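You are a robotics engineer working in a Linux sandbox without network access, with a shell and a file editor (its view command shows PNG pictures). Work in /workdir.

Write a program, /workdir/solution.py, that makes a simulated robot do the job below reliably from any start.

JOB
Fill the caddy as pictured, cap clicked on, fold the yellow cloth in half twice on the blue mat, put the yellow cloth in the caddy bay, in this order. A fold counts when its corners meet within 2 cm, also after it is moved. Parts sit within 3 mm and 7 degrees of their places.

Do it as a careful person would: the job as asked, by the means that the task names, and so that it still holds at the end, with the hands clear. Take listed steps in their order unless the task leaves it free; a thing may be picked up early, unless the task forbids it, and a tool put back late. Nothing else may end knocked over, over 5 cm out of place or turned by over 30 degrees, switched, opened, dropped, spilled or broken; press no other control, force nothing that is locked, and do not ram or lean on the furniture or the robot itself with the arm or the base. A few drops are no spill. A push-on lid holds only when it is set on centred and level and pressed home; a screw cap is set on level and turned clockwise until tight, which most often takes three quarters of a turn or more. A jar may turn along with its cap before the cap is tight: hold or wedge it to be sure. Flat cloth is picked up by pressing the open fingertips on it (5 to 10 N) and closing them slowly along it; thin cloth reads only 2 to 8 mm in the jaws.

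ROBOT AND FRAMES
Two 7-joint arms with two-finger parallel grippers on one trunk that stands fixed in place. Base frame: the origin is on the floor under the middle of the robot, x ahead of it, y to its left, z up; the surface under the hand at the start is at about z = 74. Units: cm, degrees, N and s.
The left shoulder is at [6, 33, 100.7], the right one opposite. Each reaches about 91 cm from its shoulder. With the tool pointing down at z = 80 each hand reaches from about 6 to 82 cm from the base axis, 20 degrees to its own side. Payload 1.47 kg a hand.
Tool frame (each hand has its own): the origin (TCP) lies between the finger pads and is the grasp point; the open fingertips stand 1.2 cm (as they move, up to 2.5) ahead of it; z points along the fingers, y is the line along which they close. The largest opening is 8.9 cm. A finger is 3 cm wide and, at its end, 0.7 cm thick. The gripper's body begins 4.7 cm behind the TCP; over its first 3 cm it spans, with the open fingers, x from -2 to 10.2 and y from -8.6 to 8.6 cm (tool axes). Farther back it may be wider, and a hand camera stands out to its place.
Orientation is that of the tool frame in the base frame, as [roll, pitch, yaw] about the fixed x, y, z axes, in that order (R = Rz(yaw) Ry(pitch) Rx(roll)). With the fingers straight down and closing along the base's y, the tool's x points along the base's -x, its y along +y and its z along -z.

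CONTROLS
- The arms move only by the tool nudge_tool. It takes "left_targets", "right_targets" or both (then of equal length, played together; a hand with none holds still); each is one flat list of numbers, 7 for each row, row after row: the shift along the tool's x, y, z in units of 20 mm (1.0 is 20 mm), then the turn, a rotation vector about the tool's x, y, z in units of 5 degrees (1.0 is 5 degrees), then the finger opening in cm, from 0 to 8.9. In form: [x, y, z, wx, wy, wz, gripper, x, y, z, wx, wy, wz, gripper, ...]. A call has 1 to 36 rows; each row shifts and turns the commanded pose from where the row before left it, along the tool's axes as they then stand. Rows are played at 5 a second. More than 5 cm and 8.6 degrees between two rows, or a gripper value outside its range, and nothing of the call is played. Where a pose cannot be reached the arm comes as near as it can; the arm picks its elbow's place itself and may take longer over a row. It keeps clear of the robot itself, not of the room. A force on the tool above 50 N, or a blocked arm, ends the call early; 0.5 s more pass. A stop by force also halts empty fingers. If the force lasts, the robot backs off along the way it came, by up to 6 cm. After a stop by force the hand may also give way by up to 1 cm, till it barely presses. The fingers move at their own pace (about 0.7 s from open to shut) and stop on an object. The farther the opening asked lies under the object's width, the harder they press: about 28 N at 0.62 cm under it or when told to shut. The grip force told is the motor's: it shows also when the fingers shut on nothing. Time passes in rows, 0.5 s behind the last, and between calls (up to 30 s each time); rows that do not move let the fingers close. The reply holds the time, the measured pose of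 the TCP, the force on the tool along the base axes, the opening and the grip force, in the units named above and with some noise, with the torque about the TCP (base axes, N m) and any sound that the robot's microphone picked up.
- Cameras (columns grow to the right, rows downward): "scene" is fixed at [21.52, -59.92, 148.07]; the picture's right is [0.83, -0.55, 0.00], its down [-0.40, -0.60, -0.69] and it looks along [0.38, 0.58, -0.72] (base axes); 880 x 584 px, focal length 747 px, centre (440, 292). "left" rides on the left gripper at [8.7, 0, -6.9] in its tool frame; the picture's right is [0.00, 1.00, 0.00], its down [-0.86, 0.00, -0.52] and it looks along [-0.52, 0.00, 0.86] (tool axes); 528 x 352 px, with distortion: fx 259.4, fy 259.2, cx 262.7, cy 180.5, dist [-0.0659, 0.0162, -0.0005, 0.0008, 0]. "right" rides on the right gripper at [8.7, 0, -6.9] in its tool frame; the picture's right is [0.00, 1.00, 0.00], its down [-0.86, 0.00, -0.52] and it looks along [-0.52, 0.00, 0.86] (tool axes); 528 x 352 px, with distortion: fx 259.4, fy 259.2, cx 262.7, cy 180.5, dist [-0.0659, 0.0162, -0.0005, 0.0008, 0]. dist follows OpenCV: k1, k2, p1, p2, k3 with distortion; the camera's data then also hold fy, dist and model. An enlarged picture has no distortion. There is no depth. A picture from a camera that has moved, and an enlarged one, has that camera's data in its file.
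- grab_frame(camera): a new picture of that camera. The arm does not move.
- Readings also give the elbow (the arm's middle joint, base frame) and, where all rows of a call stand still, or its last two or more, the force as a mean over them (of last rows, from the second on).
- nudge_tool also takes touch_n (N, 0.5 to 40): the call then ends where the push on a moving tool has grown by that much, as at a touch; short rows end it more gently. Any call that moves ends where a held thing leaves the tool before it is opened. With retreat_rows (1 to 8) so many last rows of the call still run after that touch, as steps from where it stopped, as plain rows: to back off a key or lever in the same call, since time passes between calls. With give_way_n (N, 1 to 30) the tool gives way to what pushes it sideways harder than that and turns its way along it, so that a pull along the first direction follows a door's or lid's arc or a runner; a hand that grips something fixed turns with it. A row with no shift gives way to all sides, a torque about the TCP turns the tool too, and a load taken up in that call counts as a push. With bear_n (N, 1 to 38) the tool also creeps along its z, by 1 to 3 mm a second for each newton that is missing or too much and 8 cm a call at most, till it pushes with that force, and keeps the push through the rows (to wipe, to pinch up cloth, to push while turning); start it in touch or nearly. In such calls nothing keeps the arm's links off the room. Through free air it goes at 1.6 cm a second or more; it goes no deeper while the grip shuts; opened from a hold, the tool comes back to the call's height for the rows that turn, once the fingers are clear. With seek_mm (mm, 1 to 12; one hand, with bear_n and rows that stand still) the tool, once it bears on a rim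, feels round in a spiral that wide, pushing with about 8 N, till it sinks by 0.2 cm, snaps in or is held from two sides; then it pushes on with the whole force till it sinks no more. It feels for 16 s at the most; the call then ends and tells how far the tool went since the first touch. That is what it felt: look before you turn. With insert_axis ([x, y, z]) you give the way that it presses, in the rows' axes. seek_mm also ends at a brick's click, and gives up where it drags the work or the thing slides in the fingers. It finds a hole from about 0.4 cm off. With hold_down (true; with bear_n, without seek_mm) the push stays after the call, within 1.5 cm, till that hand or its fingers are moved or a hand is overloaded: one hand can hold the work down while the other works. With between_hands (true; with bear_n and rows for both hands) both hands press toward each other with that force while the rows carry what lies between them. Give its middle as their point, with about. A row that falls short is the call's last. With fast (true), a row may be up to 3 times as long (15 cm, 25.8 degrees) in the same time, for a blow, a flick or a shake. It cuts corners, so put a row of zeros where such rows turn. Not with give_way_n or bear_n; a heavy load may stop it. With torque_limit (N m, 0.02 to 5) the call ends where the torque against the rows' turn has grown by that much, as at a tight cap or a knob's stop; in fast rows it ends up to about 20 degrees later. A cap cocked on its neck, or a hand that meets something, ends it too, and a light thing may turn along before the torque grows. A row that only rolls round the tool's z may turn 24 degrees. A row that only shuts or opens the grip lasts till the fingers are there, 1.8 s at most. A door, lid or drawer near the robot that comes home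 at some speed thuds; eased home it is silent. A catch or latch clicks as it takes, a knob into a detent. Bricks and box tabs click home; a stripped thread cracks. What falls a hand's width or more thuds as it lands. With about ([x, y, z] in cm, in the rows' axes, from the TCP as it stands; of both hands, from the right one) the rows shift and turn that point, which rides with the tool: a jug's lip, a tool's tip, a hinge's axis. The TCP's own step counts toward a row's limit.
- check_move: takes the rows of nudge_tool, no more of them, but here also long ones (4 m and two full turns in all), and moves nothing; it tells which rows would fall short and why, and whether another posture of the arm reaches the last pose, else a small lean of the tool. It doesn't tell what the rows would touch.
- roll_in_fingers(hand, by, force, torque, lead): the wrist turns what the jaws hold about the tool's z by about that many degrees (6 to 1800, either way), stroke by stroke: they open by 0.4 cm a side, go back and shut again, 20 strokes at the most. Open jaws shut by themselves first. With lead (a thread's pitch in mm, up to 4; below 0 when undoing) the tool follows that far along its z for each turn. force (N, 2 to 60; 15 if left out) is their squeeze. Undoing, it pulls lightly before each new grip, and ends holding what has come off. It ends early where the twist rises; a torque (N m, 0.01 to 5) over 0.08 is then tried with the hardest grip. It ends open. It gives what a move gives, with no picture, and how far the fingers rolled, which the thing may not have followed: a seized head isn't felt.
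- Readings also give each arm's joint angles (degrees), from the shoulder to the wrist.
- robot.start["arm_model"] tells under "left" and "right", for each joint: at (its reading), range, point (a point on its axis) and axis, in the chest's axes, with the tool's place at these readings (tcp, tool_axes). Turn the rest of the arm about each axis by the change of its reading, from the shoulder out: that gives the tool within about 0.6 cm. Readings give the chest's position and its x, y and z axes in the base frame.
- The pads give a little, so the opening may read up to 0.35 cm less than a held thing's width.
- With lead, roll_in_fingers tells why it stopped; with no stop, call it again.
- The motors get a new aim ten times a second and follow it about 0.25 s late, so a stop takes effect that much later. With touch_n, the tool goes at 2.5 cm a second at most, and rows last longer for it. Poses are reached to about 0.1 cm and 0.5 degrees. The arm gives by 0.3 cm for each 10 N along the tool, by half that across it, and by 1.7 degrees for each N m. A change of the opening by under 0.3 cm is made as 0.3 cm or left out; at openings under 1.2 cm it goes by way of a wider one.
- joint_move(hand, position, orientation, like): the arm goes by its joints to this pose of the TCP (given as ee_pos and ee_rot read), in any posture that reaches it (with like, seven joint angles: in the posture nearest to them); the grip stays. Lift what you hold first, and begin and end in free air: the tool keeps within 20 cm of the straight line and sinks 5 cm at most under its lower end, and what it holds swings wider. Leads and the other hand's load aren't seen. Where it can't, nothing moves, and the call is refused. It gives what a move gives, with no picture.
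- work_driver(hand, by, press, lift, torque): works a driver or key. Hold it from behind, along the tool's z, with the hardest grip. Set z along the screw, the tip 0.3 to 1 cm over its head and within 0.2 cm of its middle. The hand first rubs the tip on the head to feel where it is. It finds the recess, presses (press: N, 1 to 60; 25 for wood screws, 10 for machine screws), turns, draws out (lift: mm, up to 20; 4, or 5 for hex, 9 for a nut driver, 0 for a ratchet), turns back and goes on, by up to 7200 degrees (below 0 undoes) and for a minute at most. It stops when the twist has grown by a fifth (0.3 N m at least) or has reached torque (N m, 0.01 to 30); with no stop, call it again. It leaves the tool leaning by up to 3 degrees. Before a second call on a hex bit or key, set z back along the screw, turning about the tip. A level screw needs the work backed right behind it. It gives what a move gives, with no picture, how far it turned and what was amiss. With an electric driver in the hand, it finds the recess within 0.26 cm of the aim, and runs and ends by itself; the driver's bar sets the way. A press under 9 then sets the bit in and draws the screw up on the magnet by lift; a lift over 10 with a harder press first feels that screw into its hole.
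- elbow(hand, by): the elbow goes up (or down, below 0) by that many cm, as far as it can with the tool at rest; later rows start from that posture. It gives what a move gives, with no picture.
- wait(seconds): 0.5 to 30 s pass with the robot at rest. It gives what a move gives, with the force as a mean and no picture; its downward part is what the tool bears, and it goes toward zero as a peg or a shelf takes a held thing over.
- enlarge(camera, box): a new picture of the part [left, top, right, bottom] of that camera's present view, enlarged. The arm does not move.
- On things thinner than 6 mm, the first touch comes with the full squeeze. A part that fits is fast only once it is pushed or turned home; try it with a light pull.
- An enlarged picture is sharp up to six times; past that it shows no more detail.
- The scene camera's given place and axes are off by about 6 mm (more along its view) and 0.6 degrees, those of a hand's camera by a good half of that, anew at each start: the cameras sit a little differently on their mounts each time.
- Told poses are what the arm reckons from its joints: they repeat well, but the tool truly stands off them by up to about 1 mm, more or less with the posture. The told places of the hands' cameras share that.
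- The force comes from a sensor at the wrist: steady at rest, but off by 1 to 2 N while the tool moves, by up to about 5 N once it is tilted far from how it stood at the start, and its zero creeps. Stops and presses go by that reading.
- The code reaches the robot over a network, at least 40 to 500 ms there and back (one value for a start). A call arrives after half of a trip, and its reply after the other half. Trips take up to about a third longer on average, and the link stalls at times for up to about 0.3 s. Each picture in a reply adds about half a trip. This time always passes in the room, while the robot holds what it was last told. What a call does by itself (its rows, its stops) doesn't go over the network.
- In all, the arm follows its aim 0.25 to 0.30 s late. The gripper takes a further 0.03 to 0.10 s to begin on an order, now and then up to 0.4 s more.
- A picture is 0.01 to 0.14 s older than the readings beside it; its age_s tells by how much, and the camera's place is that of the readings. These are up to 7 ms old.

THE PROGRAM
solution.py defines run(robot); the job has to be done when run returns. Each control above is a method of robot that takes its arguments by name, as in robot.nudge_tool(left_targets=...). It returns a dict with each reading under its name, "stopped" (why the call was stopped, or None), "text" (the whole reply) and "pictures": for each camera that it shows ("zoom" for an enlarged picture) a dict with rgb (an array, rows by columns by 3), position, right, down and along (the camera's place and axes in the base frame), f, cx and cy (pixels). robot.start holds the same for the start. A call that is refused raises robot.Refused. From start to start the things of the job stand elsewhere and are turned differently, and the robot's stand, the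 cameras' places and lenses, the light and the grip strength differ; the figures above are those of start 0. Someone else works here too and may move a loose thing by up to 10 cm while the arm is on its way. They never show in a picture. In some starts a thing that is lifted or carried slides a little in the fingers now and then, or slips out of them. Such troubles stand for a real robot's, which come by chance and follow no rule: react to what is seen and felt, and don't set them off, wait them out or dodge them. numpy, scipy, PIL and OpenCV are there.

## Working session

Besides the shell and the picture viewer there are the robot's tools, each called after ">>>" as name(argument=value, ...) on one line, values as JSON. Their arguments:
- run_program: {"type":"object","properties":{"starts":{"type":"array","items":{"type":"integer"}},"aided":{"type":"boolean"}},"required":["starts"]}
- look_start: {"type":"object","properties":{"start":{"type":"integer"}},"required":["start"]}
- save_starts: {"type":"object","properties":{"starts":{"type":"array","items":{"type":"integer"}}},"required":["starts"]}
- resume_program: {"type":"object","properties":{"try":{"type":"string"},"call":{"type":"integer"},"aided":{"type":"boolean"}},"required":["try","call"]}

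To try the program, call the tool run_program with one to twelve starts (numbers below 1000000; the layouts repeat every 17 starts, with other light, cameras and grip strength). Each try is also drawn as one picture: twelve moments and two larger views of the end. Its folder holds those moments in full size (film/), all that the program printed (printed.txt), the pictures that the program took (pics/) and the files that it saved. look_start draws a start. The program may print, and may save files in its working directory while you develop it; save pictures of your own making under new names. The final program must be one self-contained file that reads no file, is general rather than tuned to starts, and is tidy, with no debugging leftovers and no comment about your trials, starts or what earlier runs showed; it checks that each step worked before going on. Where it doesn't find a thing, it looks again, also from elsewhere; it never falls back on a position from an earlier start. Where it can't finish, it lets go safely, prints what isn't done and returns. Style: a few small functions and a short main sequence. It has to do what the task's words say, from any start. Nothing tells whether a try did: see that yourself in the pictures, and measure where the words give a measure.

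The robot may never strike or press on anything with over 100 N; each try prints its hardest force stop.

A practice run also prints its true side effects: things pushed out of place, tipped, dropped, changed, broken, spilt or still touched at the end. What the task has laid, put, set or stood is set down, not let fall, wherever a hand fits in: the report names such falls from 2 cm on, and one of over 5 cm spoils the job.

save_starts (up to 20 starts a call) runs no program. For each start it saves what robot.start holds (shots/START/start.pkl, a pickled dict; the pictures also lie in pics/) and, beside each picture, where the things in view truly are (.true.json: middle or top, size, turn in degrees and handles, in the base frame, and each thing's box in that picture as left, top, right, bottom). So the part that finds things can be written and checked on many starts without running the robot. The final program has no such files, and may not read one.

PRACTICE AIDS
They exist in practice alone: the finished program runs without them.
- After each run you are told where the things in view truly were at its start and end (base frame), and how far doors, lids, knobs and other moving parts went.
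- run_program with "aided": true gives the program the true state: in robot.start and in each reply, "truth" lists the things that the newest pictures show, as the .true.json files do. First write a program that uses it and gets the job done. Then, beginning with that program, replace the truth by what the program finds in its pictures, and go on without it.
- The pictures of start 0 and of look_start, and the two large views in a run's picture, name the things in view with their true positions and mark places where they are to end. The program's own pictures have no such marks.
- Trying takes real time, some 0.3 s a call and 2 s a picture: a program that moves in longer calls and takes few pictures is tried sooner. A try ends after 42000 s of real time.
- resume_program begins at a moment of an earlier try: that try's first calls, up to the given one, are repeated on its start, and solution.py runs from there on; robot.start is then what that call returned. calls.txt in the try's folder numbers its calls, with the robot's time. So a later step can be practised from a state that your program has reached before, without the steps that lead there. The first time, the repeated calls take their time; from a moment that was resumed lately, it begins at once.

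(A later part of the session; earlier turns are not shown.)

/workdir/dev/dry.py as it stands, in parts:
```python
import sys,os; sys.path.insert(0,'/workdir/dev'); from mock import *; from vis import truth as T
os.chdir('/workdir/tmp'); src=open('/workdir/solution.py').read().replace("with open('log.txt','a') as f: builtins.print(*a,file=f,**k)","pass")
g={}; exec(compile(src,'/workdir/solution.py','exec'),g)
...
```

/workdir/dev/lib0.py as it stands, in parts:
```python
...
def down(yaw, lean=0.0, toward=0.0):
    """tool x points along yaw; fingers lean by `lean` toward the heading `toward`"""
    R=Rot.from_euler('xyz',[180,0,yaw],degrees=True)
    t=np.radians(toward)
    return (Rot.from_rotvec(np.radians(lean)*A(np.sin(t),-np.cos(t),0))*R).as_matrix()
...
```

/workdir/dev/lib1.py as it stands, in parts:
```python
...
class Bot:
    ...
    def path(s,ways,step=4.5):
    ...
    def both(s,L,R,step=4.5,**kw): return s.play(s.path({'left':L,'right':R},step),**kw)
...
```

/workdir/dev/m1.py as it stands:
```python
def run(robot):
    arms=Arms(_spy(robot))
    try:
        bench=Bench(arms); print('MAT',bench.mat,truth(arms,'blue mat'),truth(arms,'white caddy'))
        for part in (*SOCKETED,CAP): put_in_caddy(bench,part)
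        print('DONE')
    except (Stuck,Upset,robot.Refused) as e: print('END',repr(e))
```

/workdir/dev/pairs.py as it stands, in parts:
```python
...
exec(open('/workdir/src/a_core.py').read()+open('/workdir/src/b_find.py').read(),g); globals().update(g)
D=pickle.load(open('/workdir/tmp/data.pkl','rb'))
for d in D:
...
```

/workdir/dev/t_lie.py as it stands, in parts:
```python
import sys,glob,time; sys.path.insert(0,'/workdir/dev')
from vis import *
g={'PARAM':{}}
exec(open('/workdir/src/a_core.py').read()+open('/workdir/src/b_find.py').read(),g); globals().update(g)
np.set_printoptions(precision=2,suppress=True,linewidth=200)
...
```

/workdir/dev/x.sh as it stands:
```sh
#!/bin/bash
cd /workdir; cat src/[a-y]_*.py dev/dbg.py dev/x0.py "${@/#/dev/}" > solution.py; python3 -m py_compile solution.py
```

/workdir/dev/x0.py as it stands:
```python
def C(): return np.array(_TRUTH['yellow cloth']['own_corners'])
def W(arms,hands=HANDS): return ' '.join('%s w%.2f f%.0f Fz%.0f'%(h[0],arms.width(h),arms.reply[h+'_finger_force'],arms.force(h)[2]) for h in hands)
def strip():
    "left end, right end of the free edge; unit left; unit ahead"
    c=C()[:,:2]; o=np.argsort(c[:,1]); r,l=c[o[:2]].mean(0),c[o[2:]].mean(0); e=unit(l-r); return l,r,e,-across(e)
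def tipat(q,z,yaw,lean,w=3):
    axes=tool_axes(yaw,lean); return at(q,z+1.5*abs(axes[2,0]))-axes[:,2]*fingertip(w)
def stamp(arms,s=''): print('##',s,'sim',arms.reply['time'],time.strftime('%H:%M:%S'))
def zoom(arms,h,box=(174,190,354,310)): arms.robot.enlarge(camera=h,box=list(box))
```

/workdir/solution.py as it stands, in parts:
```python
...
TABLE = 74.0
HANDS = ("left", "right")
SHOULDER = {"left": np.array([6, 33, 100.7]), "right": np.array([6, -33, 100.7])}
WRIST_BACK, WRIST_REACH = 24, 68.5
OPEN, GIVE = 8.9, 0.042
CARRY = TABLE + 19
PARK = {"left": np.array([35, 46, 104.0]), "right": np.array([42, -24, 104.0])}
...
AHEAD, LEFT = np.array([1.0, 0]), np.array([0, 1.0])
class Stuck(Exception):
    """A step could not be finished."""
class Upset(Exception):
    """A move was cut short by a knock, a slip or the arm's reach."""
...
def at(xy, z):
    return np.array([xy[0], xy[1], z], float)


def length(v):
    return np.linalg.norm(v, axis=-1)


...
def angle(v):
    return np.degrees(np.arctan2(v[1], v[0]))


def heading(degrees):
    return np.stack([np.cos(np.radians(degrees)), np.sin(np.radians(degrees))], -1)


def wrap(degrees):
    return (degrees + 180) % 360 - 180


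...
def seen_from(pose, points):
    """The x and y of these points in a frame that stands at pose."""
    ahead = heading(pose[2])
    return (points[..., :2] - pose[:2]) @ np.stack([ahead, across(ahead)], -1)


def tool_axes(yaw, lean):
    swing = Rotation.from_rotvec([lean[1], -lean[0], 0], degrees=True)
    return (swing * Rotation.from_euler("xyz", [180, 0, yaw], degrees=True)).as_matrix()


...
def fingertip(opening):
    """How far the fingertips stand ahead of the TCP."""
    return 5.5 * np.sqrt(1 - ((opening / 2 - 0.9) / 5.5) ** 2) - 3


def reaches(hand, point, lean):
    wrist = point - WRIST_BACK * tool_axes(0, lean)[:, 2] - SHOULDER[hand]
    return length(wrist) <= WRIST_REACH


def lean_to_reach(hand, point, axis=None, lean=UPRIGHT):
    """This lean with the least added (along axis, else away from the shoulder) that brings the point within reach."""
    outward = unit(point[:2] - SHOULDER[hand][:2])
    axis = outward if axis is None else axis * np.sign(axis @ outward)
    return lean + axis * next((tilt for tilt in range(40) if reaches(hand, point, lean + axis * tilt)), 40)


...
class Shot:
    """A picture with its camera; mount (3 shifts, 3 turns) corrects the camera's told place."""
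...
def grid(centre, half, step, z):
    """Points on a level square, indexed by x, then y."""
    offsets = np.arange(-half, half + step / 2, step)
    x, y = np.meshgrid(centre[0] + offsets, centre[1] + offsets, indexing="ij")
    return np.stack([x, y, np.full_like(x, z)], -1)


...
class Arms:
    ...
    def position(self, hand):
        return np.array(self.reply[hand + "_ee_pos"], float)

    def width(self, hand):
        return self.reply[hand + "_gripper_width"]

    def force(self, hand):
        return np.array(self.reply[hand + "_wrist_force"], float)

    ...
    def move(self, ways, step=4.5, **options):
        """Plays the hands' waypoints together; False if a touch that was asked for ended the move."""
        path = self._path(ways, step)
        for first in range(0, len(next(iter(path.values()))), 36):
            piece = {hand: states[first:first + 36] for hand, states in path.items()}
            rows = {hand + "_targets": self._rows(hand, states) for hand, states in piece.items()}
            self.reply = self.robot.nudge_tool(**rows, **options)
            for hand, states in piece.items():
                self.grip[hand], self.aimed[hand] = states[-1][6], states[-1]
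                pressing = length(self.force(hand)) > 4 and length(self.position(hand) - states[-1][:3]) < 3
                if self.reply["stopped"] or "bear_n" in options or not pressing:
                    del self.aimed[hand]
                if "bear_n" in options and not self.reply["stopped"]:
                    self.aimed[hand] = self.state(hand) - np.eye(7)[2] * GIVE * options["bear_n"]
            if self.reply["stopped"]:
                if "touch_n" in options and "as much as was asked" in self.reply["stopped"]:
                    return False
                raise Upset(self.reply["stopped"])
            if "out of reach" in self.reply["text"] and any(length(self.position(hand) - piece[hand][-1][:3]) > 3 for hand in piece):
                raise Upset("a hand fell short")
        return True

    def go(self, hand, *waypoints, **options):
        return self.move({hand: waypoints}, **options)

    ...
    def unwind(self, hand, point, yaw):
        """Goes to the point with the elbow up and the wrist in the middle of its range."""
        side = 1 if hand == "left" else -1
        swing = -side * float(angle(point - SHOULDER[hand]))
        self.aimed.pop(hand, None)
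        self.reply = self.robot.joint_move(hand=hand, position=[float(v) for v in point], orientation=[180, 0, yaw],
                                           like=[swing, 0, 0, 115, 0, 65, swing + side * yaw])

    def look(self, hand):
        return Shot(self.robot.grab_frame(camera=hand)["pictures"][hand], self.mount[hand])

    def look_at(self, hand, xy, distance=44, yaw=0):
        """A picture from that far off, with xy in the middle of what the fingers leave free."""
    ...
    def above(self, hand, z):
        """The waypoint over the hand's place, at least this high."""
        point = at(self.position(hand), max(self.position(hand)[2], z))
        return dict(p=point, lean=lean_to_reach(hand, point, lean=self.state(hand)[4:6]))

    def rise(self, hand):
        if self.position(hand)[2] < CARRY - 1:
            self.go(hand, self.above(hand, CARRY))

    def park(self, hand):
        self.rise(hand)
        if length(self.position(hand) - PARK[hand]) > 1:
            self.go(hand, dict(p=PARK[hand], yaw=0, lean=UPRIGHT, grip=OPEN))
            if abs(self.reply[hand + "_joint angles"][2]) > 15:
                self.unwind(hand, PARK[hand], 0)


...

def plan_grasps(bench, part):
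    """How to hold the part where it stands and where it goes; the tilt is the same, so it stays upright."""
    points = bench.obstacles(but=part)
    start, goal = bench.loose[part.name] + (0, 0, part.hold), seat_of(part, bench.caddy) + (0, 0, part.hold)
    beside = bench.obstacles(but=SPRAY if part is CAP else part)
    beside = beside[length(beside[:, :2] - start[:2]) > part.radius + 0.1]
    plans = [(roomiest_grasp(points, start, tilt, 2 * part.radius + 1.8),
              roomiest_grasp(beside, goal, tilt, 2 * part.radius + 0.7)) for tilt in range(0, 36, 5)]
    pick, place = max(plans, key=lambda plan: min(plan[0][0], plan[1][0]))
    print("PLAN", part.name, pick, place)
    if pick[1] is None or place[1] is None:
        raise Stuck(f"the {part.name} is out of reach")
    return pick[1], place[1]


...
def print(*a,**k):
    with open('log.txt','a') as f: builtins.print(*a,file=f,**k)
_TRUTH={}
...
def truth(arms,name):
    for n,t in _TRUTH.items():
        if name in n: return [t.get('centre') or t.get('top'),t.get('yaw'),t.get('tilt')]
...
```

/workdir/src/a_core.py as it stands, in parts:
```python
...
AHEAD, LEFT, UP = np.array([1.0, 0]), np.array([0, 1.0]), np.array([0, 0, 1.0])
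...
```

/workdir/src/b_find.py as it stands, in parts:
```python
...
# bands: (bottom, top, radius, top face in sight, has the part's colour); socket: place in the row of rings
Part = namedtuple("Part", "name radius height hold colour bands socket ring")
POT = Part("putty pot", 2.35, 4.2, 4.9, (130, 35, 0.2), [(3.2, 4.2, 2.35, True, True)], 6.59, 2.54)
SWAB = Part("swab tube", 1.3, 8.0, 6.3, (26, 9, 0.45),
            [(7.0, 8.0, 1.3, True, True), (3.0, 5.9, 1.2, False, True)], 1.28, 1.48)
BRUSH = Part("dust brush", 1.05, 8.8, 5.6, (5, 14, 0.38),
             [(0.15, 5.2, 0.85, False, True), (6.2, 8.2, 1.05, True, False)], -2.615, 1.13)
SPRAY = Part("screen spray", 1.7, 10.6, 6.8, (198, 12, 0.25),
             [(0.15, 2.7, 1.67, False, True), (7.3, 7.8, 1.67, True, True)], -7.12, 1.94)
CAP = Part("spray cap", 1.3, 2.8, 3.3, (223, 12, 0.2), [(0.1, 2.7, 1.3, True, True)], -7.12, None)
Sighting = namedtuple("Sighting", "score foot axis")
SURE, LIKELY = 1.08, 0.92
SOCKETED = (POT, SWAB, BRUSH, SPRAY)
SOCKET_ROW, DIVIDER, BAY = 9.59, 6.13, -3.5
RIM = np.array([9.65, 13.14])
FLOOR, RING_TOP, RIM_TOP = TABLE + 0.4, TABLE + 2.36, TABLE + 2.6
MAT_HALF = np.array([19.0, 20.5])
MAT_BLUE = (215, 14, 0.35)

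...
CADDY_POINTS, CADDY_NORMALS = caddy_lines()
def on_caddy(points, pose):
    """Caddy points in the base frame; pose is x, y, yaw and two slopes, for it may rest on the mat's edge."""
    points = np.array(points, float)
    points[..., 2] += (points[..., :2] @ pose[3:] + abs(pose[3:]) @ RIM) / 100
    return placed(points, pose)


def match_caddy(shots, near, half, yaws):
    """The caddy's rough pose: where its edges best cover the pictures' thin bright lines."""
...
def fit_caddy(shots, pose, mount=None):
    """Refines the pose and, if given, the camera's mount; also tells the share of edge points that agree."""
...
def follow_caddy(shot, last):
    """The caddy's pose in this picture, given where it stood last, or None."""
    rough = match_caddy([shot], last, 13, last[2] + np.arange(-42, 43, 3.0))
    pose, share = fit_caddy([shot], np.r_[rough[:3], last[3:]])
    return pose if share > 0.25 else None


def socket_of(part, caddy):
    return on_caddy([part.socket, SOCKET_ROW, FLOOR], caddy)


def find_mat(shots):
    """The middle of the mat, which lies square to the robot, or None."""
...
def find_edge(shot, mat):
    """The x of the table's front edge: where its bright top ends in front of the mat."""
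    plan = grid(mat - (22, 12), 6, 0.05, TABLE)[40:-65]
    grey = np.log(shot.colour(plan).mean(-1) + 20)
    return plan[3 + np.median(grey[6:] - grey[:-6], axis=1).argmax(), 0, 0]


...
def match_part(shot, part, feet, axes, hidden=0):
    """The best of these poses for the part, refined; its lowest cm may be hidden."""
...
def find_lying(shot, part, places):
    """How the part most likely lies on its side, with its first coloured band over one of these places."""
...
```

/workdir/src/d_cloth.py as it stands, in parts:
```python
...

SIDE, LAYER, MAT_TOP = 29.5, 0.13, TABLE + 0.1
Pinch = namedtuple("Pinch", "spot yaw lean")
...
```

```bash
cd /workdir; cat > src/c_fill.py <<'E'


# ---------------------------------------------------------------- filling the caddy

Grasp = namedtuple("Grasp", "yaw lean")


class Bench:
    """What is known of the things on the table."""

    VIEWS = ((-3, -24, 0), (6, -30, 25), (-7, -28, -50), (-5, -12, 60), (8, -12, 0), (-6, -42, 20), (-4, 5, 0))

    def __init__(self, arms):
        self.arms, self.loose, self.seated = arms, {}, []
        shots = [Shot(arms.robot.start["pictures"][hand], np.zeros(6)) for hand in HANDS]
        for hand in HANDS:
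            arms.unwind(hand, PARK[hand], 0)
        self.mat = self._find_mat(shots)
        self._find_caddy()
        self.edge = find_edge(arms.look_at("right", self.mat - (13, 12), 32), self.mat)

    def _find_mat(self, shots):
        for xy in ((58, 15), (45, 15), (68, 10)):
            if find_mat(shots) is None:
                shots.append(self.arms.look_at("left", np.array(xy)))
        self.arms.park("left")
        if find_mat(shots) is None:
            raise Stuck("the mat was not found")
        return find_mat(shots)

    def _view(self, x, y, yaw):
        return self.arms.look_at("right", np.array([self.mat[0] + x, y]), yaw=yaw)

    def _find_caddy(self):
        """Finds the caddy, the parts around it and, from three sides of it, how the right camera truly sits."""
        for views in (self.VIEWS[:3], self.VIEWS[3:], self.VIEWS):
            wide = [self._view(*view) for view in views]
            rough = match_caddy(wide, (self.mat[0], -20), 28, np.arange(-180, 180, 3.0))
            middle = on_caddy([0, 4, RIM_TOP], rough)[:2]
            near = [self.arms.look_at("right", middle, 32, yaw) for yaw in (-70, 15, 100)]
            rough = match_caddy(near, rough, 12, rough[2] + np.arange(-30, 31, 2.0))
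            values, share = fit_caddy(wide + near, rough, np.zeros(6))
            print("CAL", values, share)
            if share > 0.55:
                self.arms.mount["right"], self.caddy = values[5:], values[:5]
                for part in (*SOCKETED, CAP):
                    self.note(part, [match_part(shot, part, self.places(self.caddy, 42), UP) for shot in wide + near])
                return
        raise Stuck("the caddy was not found")

    def note(self, part, sightings):
        """Keeps the best of these sightings of the part; False if none is good enough."""
        best = max(sightings, key=lambda sighting: sighting.score)
        print("  note", part.name, np.array([s.score for s in sightings]), best.foot, best.axis, truth(self.arms, part.name))
        if best.score > LIKELY:
            self.loose[part.name] = best
        return best.score > LIKELY

    def follow(self, shot):
        """Keeps up with the caddy, which someone may have moved; False if the picture doesn't show it."""
        caddy = follow_caddy(shot, self.caddy)
        self.caddy = self.caddy if caddy is None else caddy
        return caddy is not None

    def places(self, near, half):
        """Places around this one where a loose part may be: not at the leaflet, the phones or a filled socket."""
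        feet = grid(near, half, 0.3, TABLE).reshape(-1, 3)
        x, y = (feet[:, :2] - self.mat).T
        feet[(abs(x) < MAT_HALF[0]) & (abs(y) < MAT_HALF[1]), 2] += 0.1
        feet[(abs(seen_from(self.caddy, feet)) < RIM).all(1), 2] = FLOOR
        free = (x > -21.5) & ((x < 19) | (y < -23)) & ((x < RACK[0]) | (y > RACK[1]))
        for part in self.seated:
            free &= length(feet - socket_of(part, self.caddy)) > part.radius + 1
        return feet[free]

    def survey(self, wanted, first):
        """Looks over the table from one place after another till the wanted part is surely seen."""
        sightings = []
        for view in np.roll(self.VIEWS, -first, 0):
            shot = self._view(*view)
            self.follow(shot)
            places = self.places(self.caddy, 42)
            found = {part.name: match_part(shot, part, places, UP) for part in (*SOCKETED, CAP) if part not in self.seated}
            self.loose.update({name: sighting for name, sighting in found.items() if sighting.score > SURE})
            sightings += [found[wanted.name], find_lying(shot, wanted, places)]
            if max(sighting.score for sighting in sightings) > SURE:
                break
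        if not self.note(wanted, sightings):
            raise Stuck(f"the {wanted.name} was not found")

    def obstacles(self, *but):
        """Points on what stands about, carried on downward, since the hand comes from above."""
        tops = list(on_caddy(CADDY_POINTS[CADDY_POINTS[:, 2] == RIM_TOP], self.caddy))
        for part in (*SOCKETED, CAP):
            if part not in but and (part in self.seated or part.name in self.loose):
                _, foot, axis = (0, seat_of(part, self.caddy), UP) if part in self.seated else self.loose[part.name]
                tops += [foot + axis * height + at(n * part.radius, (1 - axis[2]) * part.radius)
                         for n in heading(np.arange(0, 360, 30)) for height in (1, part.height / 2, part.height)]
        tops += [at(self.mat + (20 + 0.35 * z, y), TABLE + z) for y in range(-24, 25, 2) for z in range(2, 27, 2)]
        tops += [at(self.mat + RACK + step * way, TABLE + 6) for step in range(20) for way in (AHEAD, -LEFT)]
        tops = np.concatenate([np.array(tops) - UP * drop for drop in (0, 1.5, 3, 4.5, 6)])
        return tops[tops[:, 2] > TABLE]

    def free_spot(self, part):
        """A place on the mat with room to set the part down."""
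        spots, points = grid(self.mat - (6, 8), 6, 3, MAT_TOP).reshape(-1, 3), self.obstacles(part)
        return max(spots, key=lambda spot: min(length(points - spot).min(), 11) - 0.1 * length(spot - SHOULDER["right"]))


def seat_of(part, caddy):
    """Where the part's foot belongs."""
    return socket_of(part, caddy) + UP * (8.3 if part is CAP else 0)


def clearance(points, position, grasp, opening):
    """The least distance from the hand to the points; below 0, how deep one of them lies in it."""
    local = (points - position) @ tool_axes(*grasp)
    local[:, 1] = abs(local[:, 1])
    pad, tip = opening / 2, fingertip(opening)
    boxes = np.array([[(-1.5, pad - 0.3, tip - 1.5), (1.5, pad + 0.8, tip)],
                      [(-1.5, pad - 0.3, tip - 3.8), (1.5, pad + 1.5, tip - 1.5)],
                      [(-1.9, -9, -4.7), (1.9, pad + 3.6, tip - 3.8)],
                      [(-2.2, -9, -9), (10.5, max(pad + 4.2, 6.5), -4.7)],
                      [(-7, -9, -30), (11, 7, -9)]])
    gaps = np.maximum(boxes[:, :1] - local, local - boxes[:, 1:])
    return (length(np.maximum(gaps, 0)) + np.minimum(gaps.max(-1), 0)).min()


def roomiest_grasp(points, position, tilt, opening, yaws=None):
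    """Of the grasps with this tilt that are in reach, the one with the most room, with a score for it."""
    outward = angle(position - SHOULDER["right"])
    best = (-np.inf, None)
    for turn in range(-150, 161, 10) if yaws is None else wrap(np.array(yaws) - outward):
        grasp = Grasp(outward + turn, heading(outward + turn) * tilt)
        wrist = position - WRIST_BACK * tool_axes(*grasp)[:, 2] - SHOULDER["right"]
        if reaches("right", at(position, CARRY), grasp.lean) and length(wrist[:2]) > 20:
            room = min(clearance(points, position, grasp, opening), 1.2)
            best = max(best, (room - abs(turn - 30) / 500 - abs(tilt) / 100, grasp), key=lambda pair: pair[0])
    return best


def plan_grasps(bench, part, goal):
    """How to hold the standing part where it is and where it goes, and how high; the tilt is the same for both."""
    around, beside = bench.obstacles(part), bench.obstacles(part, SPRAY if part is CAP else part)
    plans = [(roomiest_grasp(around, bench.loose[part.name].foot + UP * hold, tilt, 2 * part.radius + WIDE),
              roomiest_grasp(beside, goal + UP * hold, tilt, 2 * part.radius + SNUG), hold)
             for hold in part.holds for tilt in range(0, 46, 5)]
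    pick, place, hold = max(plans, key=lambda plan: min(plan[0][0], plan[1][0]) - plan[2] / 20)
    print("PLAN", part.name, pick, place, hold)
    if pick[1] is None or place[1] is None:
        raise Stuck(f"the {part.name} is out of reach")
    return pick[1], place[1], hold


def look_down(arms, xy, yaw, z=TABLE + 15):
    """A slanting picture of what is under the right hand's fingers."""
    lean = lean_to_reach("right", at(xy, z))
    arms.go("right", dict(p=at(xy - lean * 0.12, z), yaw=yaw, lean=lean, grip=OPEN))
    return arms.look("right")


def locate(bench, part, yaw):
    """Looks at the loose part closely from two sides; False if it isn't as it was thought to be."""
    _, foot, axis = bench.loose[part.name]
    middle, sightings = foot + axis * part.height / 2, []
    outward = angle(middle - SHOULDER["right"])
    for turn in (-90 * np.sign(yaw - outward + 0.1), 0):
        shot = look_down(bench.arms, middle[:2], yaw + turn)
        sightings.append((match_part(shot, part, bench.places(middle, 2.4), UP), find_lying(shot, part, bench.places(middle, 7))))
    print("LOCATE", part.name, [(round(s.score, 2), s.foot, round(angle(s.axis))) for pair in sightings for s in pair], truth(bench.arms, part.name))
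    side, last = max(zip(*sightings), key=lambda pair: pair[0].score + pair[1].score)
    if last.score < LIKELY - 0.1:
        return False
    if side.score > LIKELY and length(side.foot - last.foot) < 0.8:
        last = last._replace(foot=last.foot + at(heading(yaw), 0) * ((side.foot - last.foot)[:2] @ heading(yaw)))
    bench.loose[part.name] = last
    return last.axis @ axis > 0.9


def holds(arms, part):
    return abs(arms.width("right") - 2 * part.radius + 0.25) < 0.5


def let_go(arms, part, room):
    arms.go("right", dict(z=arms.position("right")[2] + 0.05), dict(grip=2 * part.radius + room), {}, dict(z=CARRY), step=3)


def take(arms, part, point, grasp):
    """Comes down on the part from above, grips it and lifts it."""
    arms.go("right", dict(p=at(point, TABLE + 16), **grasp._asdict(), grip=2 * part.radius + WIDE),
            dict(z=max(point[2] + 3, TABLE + part.height + 3.5)))
    if not arms.go("right", dict(p=point), step=1.5, touch_n=4):
        raise Upset("the hand met something")
    arms.go("right", dict(p=point), dict(grip=2 * part.radius - 1))
    print("  held", arms.width("right"), arms.position("right") - point, arms.force("right"))
    if not holds(arms, part):
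        raise Upset("the part is not in the fingers")
    arms.go("right", dict(z=CARRY), step=3)


def set_down(arms, part, point, grasp):
    """Brings the hand over the point, lowers the part till it bears and lets it go."""
    arms.go("right", dict(z=CARRY), dict(p=at(point, CARRY), **grasp._asdict()), dict(z=point[2] + 2.5), step=3)
    arms.go("right", dict(z=point[2] - 0.6), step=0.6, touch_n=3)
    print("  set down", arms.position("right") - point, arms.width("right"), truth(arms, part.name))
    let_go(arms, part, WIDE)


def low_point(floor, xy, grasp, opening):
    """The TCP's place that brings the fingertips close over the floor at xy."""
    axes = tool_axes(*grasp)
    return at(xy, floor + 0.25 + 1.5 * abs(axes[2, 0])) - axes[:, 2] * fingertip(opening)


def stand_up(bench, part):
    """Gives a toppled part a quarter turn onto its foot, on the mat; if that can't be reached, first lays it there."""
    arms, spot, opening = bench.arms, bench.free_spot(part), 2 * part.radius
    _, foot, axis = bench.loose[part.name]
    points, middle = bench.obstacles(part), foot + axis * max(part.height * 0.55, 1.8)

    def option(tilt, yaw):
        point = low_point(foot[2] - part.radius, middle, Grasp(yaw, heading(yaw) * tilt), opening)
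        return (*roomiest_grasp(points, point, tilt, opening + WIDE, [yaw]), point)

    room, pick, point = option(-30, angle(axis))
    if room > 0:
        place = roomiest_grasp(points, spot + UP * part.height / 2, 60, opening + WIDE)[1]
    else:
        room, pick, point = max((option(tilt, angle(axis * way)) for tilt in range(0, 41, 10) for way in (1, -1)), key=lambda o: o[0])
        sideways = angle(spot - SHOULDER["right"]) + np.array([-90, 90])
        place = pick and roomiest_grasp(points, spot + UP * 3, length(pick.lean), opening + WIDE, sideways)[1]
        spot = spot + UP * part.radius
    print("STAND", part.name, room, pick, place, point, spot)
    if place is None:
        raise Stuck(f"the {part.name} lies out of reach")
    take(arms, part, point, pick)
    turn = tool_axes(*place) @ tool_axes(*pick).T
    shift = turn @ (point - foot)
    set_down(arms, part, spot + shift - at(turn @ (middle - foot), 0), place)


def lower_into_seat(bench, part, grasp, hold):
    """Brings the held part over its seat and down; True if it went in."""
    arms = bench.arms
    for _ in range(3):
        seat = seat_of(part, bench.caddy)
        arms.go("right", dict(z=CARRY), dict(p=at(seat, CARRY), **grasp._asdict()), step=3)
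        seen = bench.follow(arms.look("right"))
        print("OVER", seen, bench.caddy, truth(arms, "white caddy"), truth(arms, part.name), arms.position("right"))
        if not holds(arms, part):
            raise Upset("the part is not in the fingers")
        if not seen or length(seat_of(part, bench.caddy) - seat) > 1:
            continue
        goal = seat_of(part, bench.caddy) + UP * hold
        arms.go("right", dict(xy=goal[:2]), dict(p=goal + UP * 3.6), step=3)
        arms.go("right", dict(p=goal - UP * 0.6), step=0.6, touch_n=6)
        print("  down", arms.position("right") - goal, arms.force("right"), arms.reply["stopped"] is not None)
        if arms.position("right")[2] > goal[2] + 0.6:
            arms.go("right", {}, {}, bear_n=8, seek_mm=4, insert_axis=[float(v) for v in -tool_axes(*grasp)[2]])
            print("  seek", arms.position("right") - goal, arms.reply["stopped"], arms.reply["time"])
        if arms.position("right")[2] < goal[2] + (0.6 if part is CAP else 1.2):
            return True
    return False


def push_till_click(arms, force):
    for _ in range(2):
        if "snap" in arms.reply["text"] or "click" in arms.reply["text"] or arms.force("right")[2] > 0.8 * force:
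            break
        arms.go("right", dict(z=arms.position("right")[2] - 0.4 - 0.03 * force), step=0.25, touch_n=force)
        print("  press", arms.position("right"), arms.force("right"), "snap" in arms.reply["text"], truth(arms, "cap"))
    return "snap" in arms.reply["text"] or "click" in arms.reply["text"]


def click_cap(bench, grasp):
    """Pushes the cap home, in the grip or else with the shut fingertips on its top."""
    arms = bench.arms
    clicked = push_till_click(arms, 30)
    let_go(arms, CAP, SNUG)
    if not clicked:
        axes = tool_axes(*grasp)
        lowest = axes[:, 2] * fingertip(0) - axes[:, 0] * 1.3 * (length(grasp.lean) > 0)
        top = seat_of(CAP, bench.caddy) + UP * CAP.height - lowest
        arms.go("right", dict(xy=top[:2], grip=0.6), dict(z=top[2] + 2))
        arms.go("right", dict(z=top[2] - 0.5), step=0.6, touch_n=4)
        clicked = push_till_click(arms, 45)
        arms.rise("right")
    if not clicked:
        raise Stuck("the cap did not click on")


def is_seated(bench, part):
    """Whether a slanting look from one side or another shows the part upright in its seat."""
    outward = angle(seat_of(part, bench.caddy) - SHOULDER["right"])
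    for turn in (70, -70, 0, 140):
        shot = look_down(bench.arms, seat_of(part, bench.caddy)[:2] + heading(outward + turn) * 3, outward + turn, CARRY + 1)
        bench.follow(shot)
        seat = seat_of(part, bench.caddy)
        score, foot, _ = match_part(shot, part, grid(seat, 0.9, 0.3, seat[2]), UP, hidden=0 if part is CAP else 2.2)
        print("SEATED", part.name, round(score, 2), foot - seat, seat, truth(bench.arms, part.name), bench.arms.reply["time"])
        if score > LIKELY - 0.1 and length(foot - seat) < 0.6:
            return True
    return False


def carry_to_seat(bench, part):
    """One try at taking the standing part to its seat; False if it is known not to be there."""
    arms = bench.arms
    pick, place, hold = plan_grasps(bench, part, seat_of(part, bench.caddy))
    if not locate(bench, part, pick.yaw):
        return False
    point = bench.loose[part.name].foot + UP * hold
    try:
        take(arms, part, point, pick)
        if lower_into_seat(bench, part, place, hold):
            click_cap(bench, place) if part is CAP else let_go(arms, part, SNUG)
            return True
    except Upset as upset:
        print("UPSET", upset, arms.position("right"), truth(arms, part.name))
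        if not holds(arms, part):
            let_go(arms, part, WIDE)
            return part is not CAP and length(arms.position("right") - point)[()] > 0
    set_down(arms, part, point, pick)
    return False


def put_in_caddy(bench, part):
    for attempt in range(9):
        bench.survey(part, attempt)
        _, foot, axis = bench.loose[part.name]
        try:
            if axis[2] == 0:
                if locate(bench, part, angle(foot - SHOULDER["right"])):
                    stand_up(bench, part)
            elif (length(foot - seat_of(part, bench.caddy)) < 1 or carry_to_seat(bench, part)) and is_seated(bench, part):
                bench.seated.append(part)
                return
        except Upset as upset:
            print("UPSET", upset, bench.arms.position("right"), truth(bench.arms, part.name))
            let_go(bench.arms, part, WIDE)
    raise Stuck(f"the {part.name} is not in its place")
E
python3 - <<'E'
p='/workdir/src/b_find.py'; s=open(p).read()
s=s.replace('"name radius height hold colour','"name radius height holds colour').replace('4.2, 4.9, (130','4.2, [4.9], (130').replace('8.0, 6.3, (26','8.0, [6.3, 8], (26').replace('8.8, 5.6, (5','8.8, [5.6, 7.4, 9], (5').replace('10.6, 6.8, (198','10.6, [6.8, 8.4], (198').replace('2.8, 3.3, (223','2.8, [3.3], (223')
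s=s.replace("MAT_HALF = np.array([19.0, 20.5])\n","MAT_HALF, MAT_TOP = np.array([19.0, 20.5]), TABLE + 0.1\nRACK = np.array([9, -48.5])\n")
s=s.replace("SURE, LIKELY = 1.08, 0.92\n","SURE, LIKELY = 1.08, 0.9\nWIDE, SNUG = 1.8, 0.7\n")
open(p,'w').write(s)
p='/workdir/src/c_fill.py'; s=open(p).read()
s=s.replace("return part is not CAP and length(arms.position(\"right\") - point)[()] > 0","return False")
open(p,'w').write(s)
p='/workdir/src/d_cloth.py'; s=open(p).read()
s=s.replace("SIDE, LAYER, MAT_TOP = 29.5, 0.13, TABLE + 0.1","SIDE, LAYER = 29.5, 0.13")
open(p,'w').write(s)
E
dev/x.sh m1.py; cat > dev/t_plan.py <<'E'
import sys,os,json,glob,time; sys.path.insert(0,'/workdir/dev')
import numpy as np
os.chdir('/workdir/tmp'); src=open('/workdir/solution.py').read().replace("with open('log.txt','a') as f: builtins.print(*a,file=f,**k)","global LAST; LAST=a")
g={}; exec(compile(src,'/workdir/solution.py','exec'),g)
def T(k):
    o={}
    for kk in (k,k+17):
      for f in glob.glob(f'/workdir/shots/{kk}/pics/*.true.json'):
        for t in json.load(open(f))['things']: o[t['name']]=t
    return o
for k in range(17):
    t=T(k); b=g['Bench'].__new__(g['Bench']); b.mat=np.array(t['blue mat']['top'][:2]); c=t['white caddy']; b.caddy=np.r_[c['centre'][:2],c['yaw'],0,0]; b.seated=[]; b.loose={}
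    parts=(*g['SOCKETED'],g['CAP'])
    for p in parts:
        for n,o in t.items():
            if p.name in n: b.loose[p.name]=g['Sighting'](1,np.r_[o['centre'][:2],74],g['UP'])
    out=[]; t0=time.time()
    for p in parts:
        if p.name not in b.loose: out.append('?'); b.seated.append(p); continue
        try: g['plan_grasps'](b,p,g['seat_of'](p,b.caddy))
        except g['Stuck']: out.append('REACH'); continue
        _,_,pick,place,hold=g['LAST']; tl=np.linalg.norm(pick[1].lean)
        out.append('t%2.0f h%.1f %4.1f@%4.0f %4.1f@%4.0f'%(tl,hold,pick[0]+tl/100,pick[1].yaw,place[0]+tl/100,place[1].yaw)); b.seated.append(p)
    print('%2d'%k,' | '.join(out),'%.0fs'%(time.time()-t0))
E
python3 dev/t_plan.py
```

```text
 0 t 0 h4.9  1.2@  61  0.5@  61 | t 0 h6.3  1.2@  53  1.1@  23 | t 0 h9.0  1.2@  49  1.1@   5 | t 0 h6.8  1.2@  31  1.1@  27 | t 0 h3.3  1.2@  34  1.1@  37 7s
 1 t 0 h4.9  1.1@  40  0.5@  47 | t 0 h8.0  1.2@  50  1.2@  44 | t 0 h9.0  1.2@  36  1.1@   3 | t 0 h6.8  1.2@  33  1.1@  11 | t 0 h3.3  1.0@ -48  1.2@  21 7s
 2 t 0 h4.9  1.0@ 154  0.5@  43 | t 0 h6.3  1.2@  67  1.1@  78 | t 0 h9.0  1.2@  52  1.1@  84 | t 0 h6.8  1.2@  27  1.1@  69 | t 0 h3.3  1.1@  69  1.1@  59 7s
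 3 t 0 h4.9  0.7@  73  0.5@  38 | t 0 h6.3  1.2@  68  1.1@  74 | t 0 h9.0  1.2@  54  1.1@  88 | t 0 h6.8  1.2@  26  1.2@  72 | t 0 h3.3  1.2@  26  1.2@  62 6s
 4 t 0 h4.9  1.2@  49  0.5@  41 | t 0 h8.0  1.2@  37  1.2@  35 | t 0 h9.0  1.2@  49  1.1@  91 | t 0 h6.8  1.2@  20  1.1@  75 | t 0 h3.3  1.1@  89  1.1@  65 7s
 5 t10 h4.9  1.2@  60  0.4@ -39 | t15 h6.3  1.1@ -13  1.1@  55 | t30 h9.0  1.2@  45  1.1@  78 | t30 h8.4  1.2@  36  0.7@  71 | t20 h3.3  1.2@  54  1.2@  51 5s
 6 t 0 h4.9  1.2@  60  0.5@  33 | t 0 h6.3  1.2@  37  1.2@  24 | t 0 h9.0  1.2@  39  1.2@  14 | t10 h6.8  1.2@  24  1.1@  14 | t10 h3.3  1.2@  21  1.2@  34 6s
 7 t 0 h4.9  1.2@  62  0.5@  51 | t 0 h6.3  1.2@  50  1.1@  74 | t 0 h9.0  1.2@  48  1.1@  89 | t 0 h6.8  1.2@  71  1.1@  73 | t 0 h3.3  0.9@-102  1.1@  63 9s
 8 t 0 h4.9  1.2@  45  0.5@  35 | t10 h6.3  1.2@  11  1.2@  35 | t15 h9.0  1.2@  34  1.2@  15 | t30 h8.4  1.2@  20  0.9@  15 | t30 h3.3  1.1@  -3  1.2@  35 5s
 9 t 0 h4.9  1.2@  68  0.5@  50 | t 0 h6.3  1.2@  70  1.1@   7 | t 0 h9.0  1.2@  59  1.1@  -4 | t 0 h6.8  1.2@  37  1.1@  14 | t 0 h3.3  1.1@   3  1.2@  24 7s
10 t 0 h4.9  1.2@  62  0.5@  42 | t 0 h6.3  1.1@  85  1.1@  76 | t 5 h9.0  1.2@  53  1.1@  79 | t10 h8.4  1.2@  35  1.2@  73 | t10 h3.3  1.2@  70  1.2@  53 6s
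11 t45 h4.9  1.0@ -66  0.6@  39 | t30 h8.0  1.1@ -34  1.2@  23 | t40 h9.0  1.2@  31  0.3@  45 | t30 h8.4  1.2@  20 -0.2@   9 | t35 h3.3  1.2@  25  1.2@  29 4s
12 t20 h4.9  1.2@  55  0.5@  31 | t 5 h8.0  1.2@  23  1.2@  54 | t 5 h7.4  1.1@  81  1.1@ -14 | t 0 h6.8  1.2@  24  1.1@   9 | t 0 h3.3  1.2@  25  1.1@  19 6s
13 t 0 h4.9  1.1@  16  0.5@  36 | t 0 h6.3  1.2@  47  1.2@  16 | t 0 h9.0  1.2@  28  1.1@   6 | t 5 h6.8  1.2@  25  1.2@  16 | t15 h3.3  1.0@ -44  1.2@  36 7s
14 t30 h4.9  1.0@ -25  0.1@  16 | t35 h8.0  0.9@ -93  1.2@  30 | t40 h9.0  1.2@  42  0.2@  42 | t40 h8.4  1.2@  31 -0.2@   6 | t40 h3.3  1.2@  33  1.2@  36 5s
15 t15 h4.9  1.2@  63  0.5@  64 | t 0 h6.3  1.2@  44  1.1@  25 | t 0 h9.0  1.2@  44  1.1@  16 | t 0 h6.8  1.2@  36  1.1@  27 | t 0 h3.3  1.2@  30  1.2@  47 6s
16 t30 h4.9  1.1@  14  0.6@  38 | t15 h8.0  1.2@  32  1.2@  50 | t10 h5.6  1.2@  56  0.8@   2 | t 0 h6.8  1.2@  35  1.1@  14 | t 0 h3.3  1.1@   6  1.1@  34 5s
```

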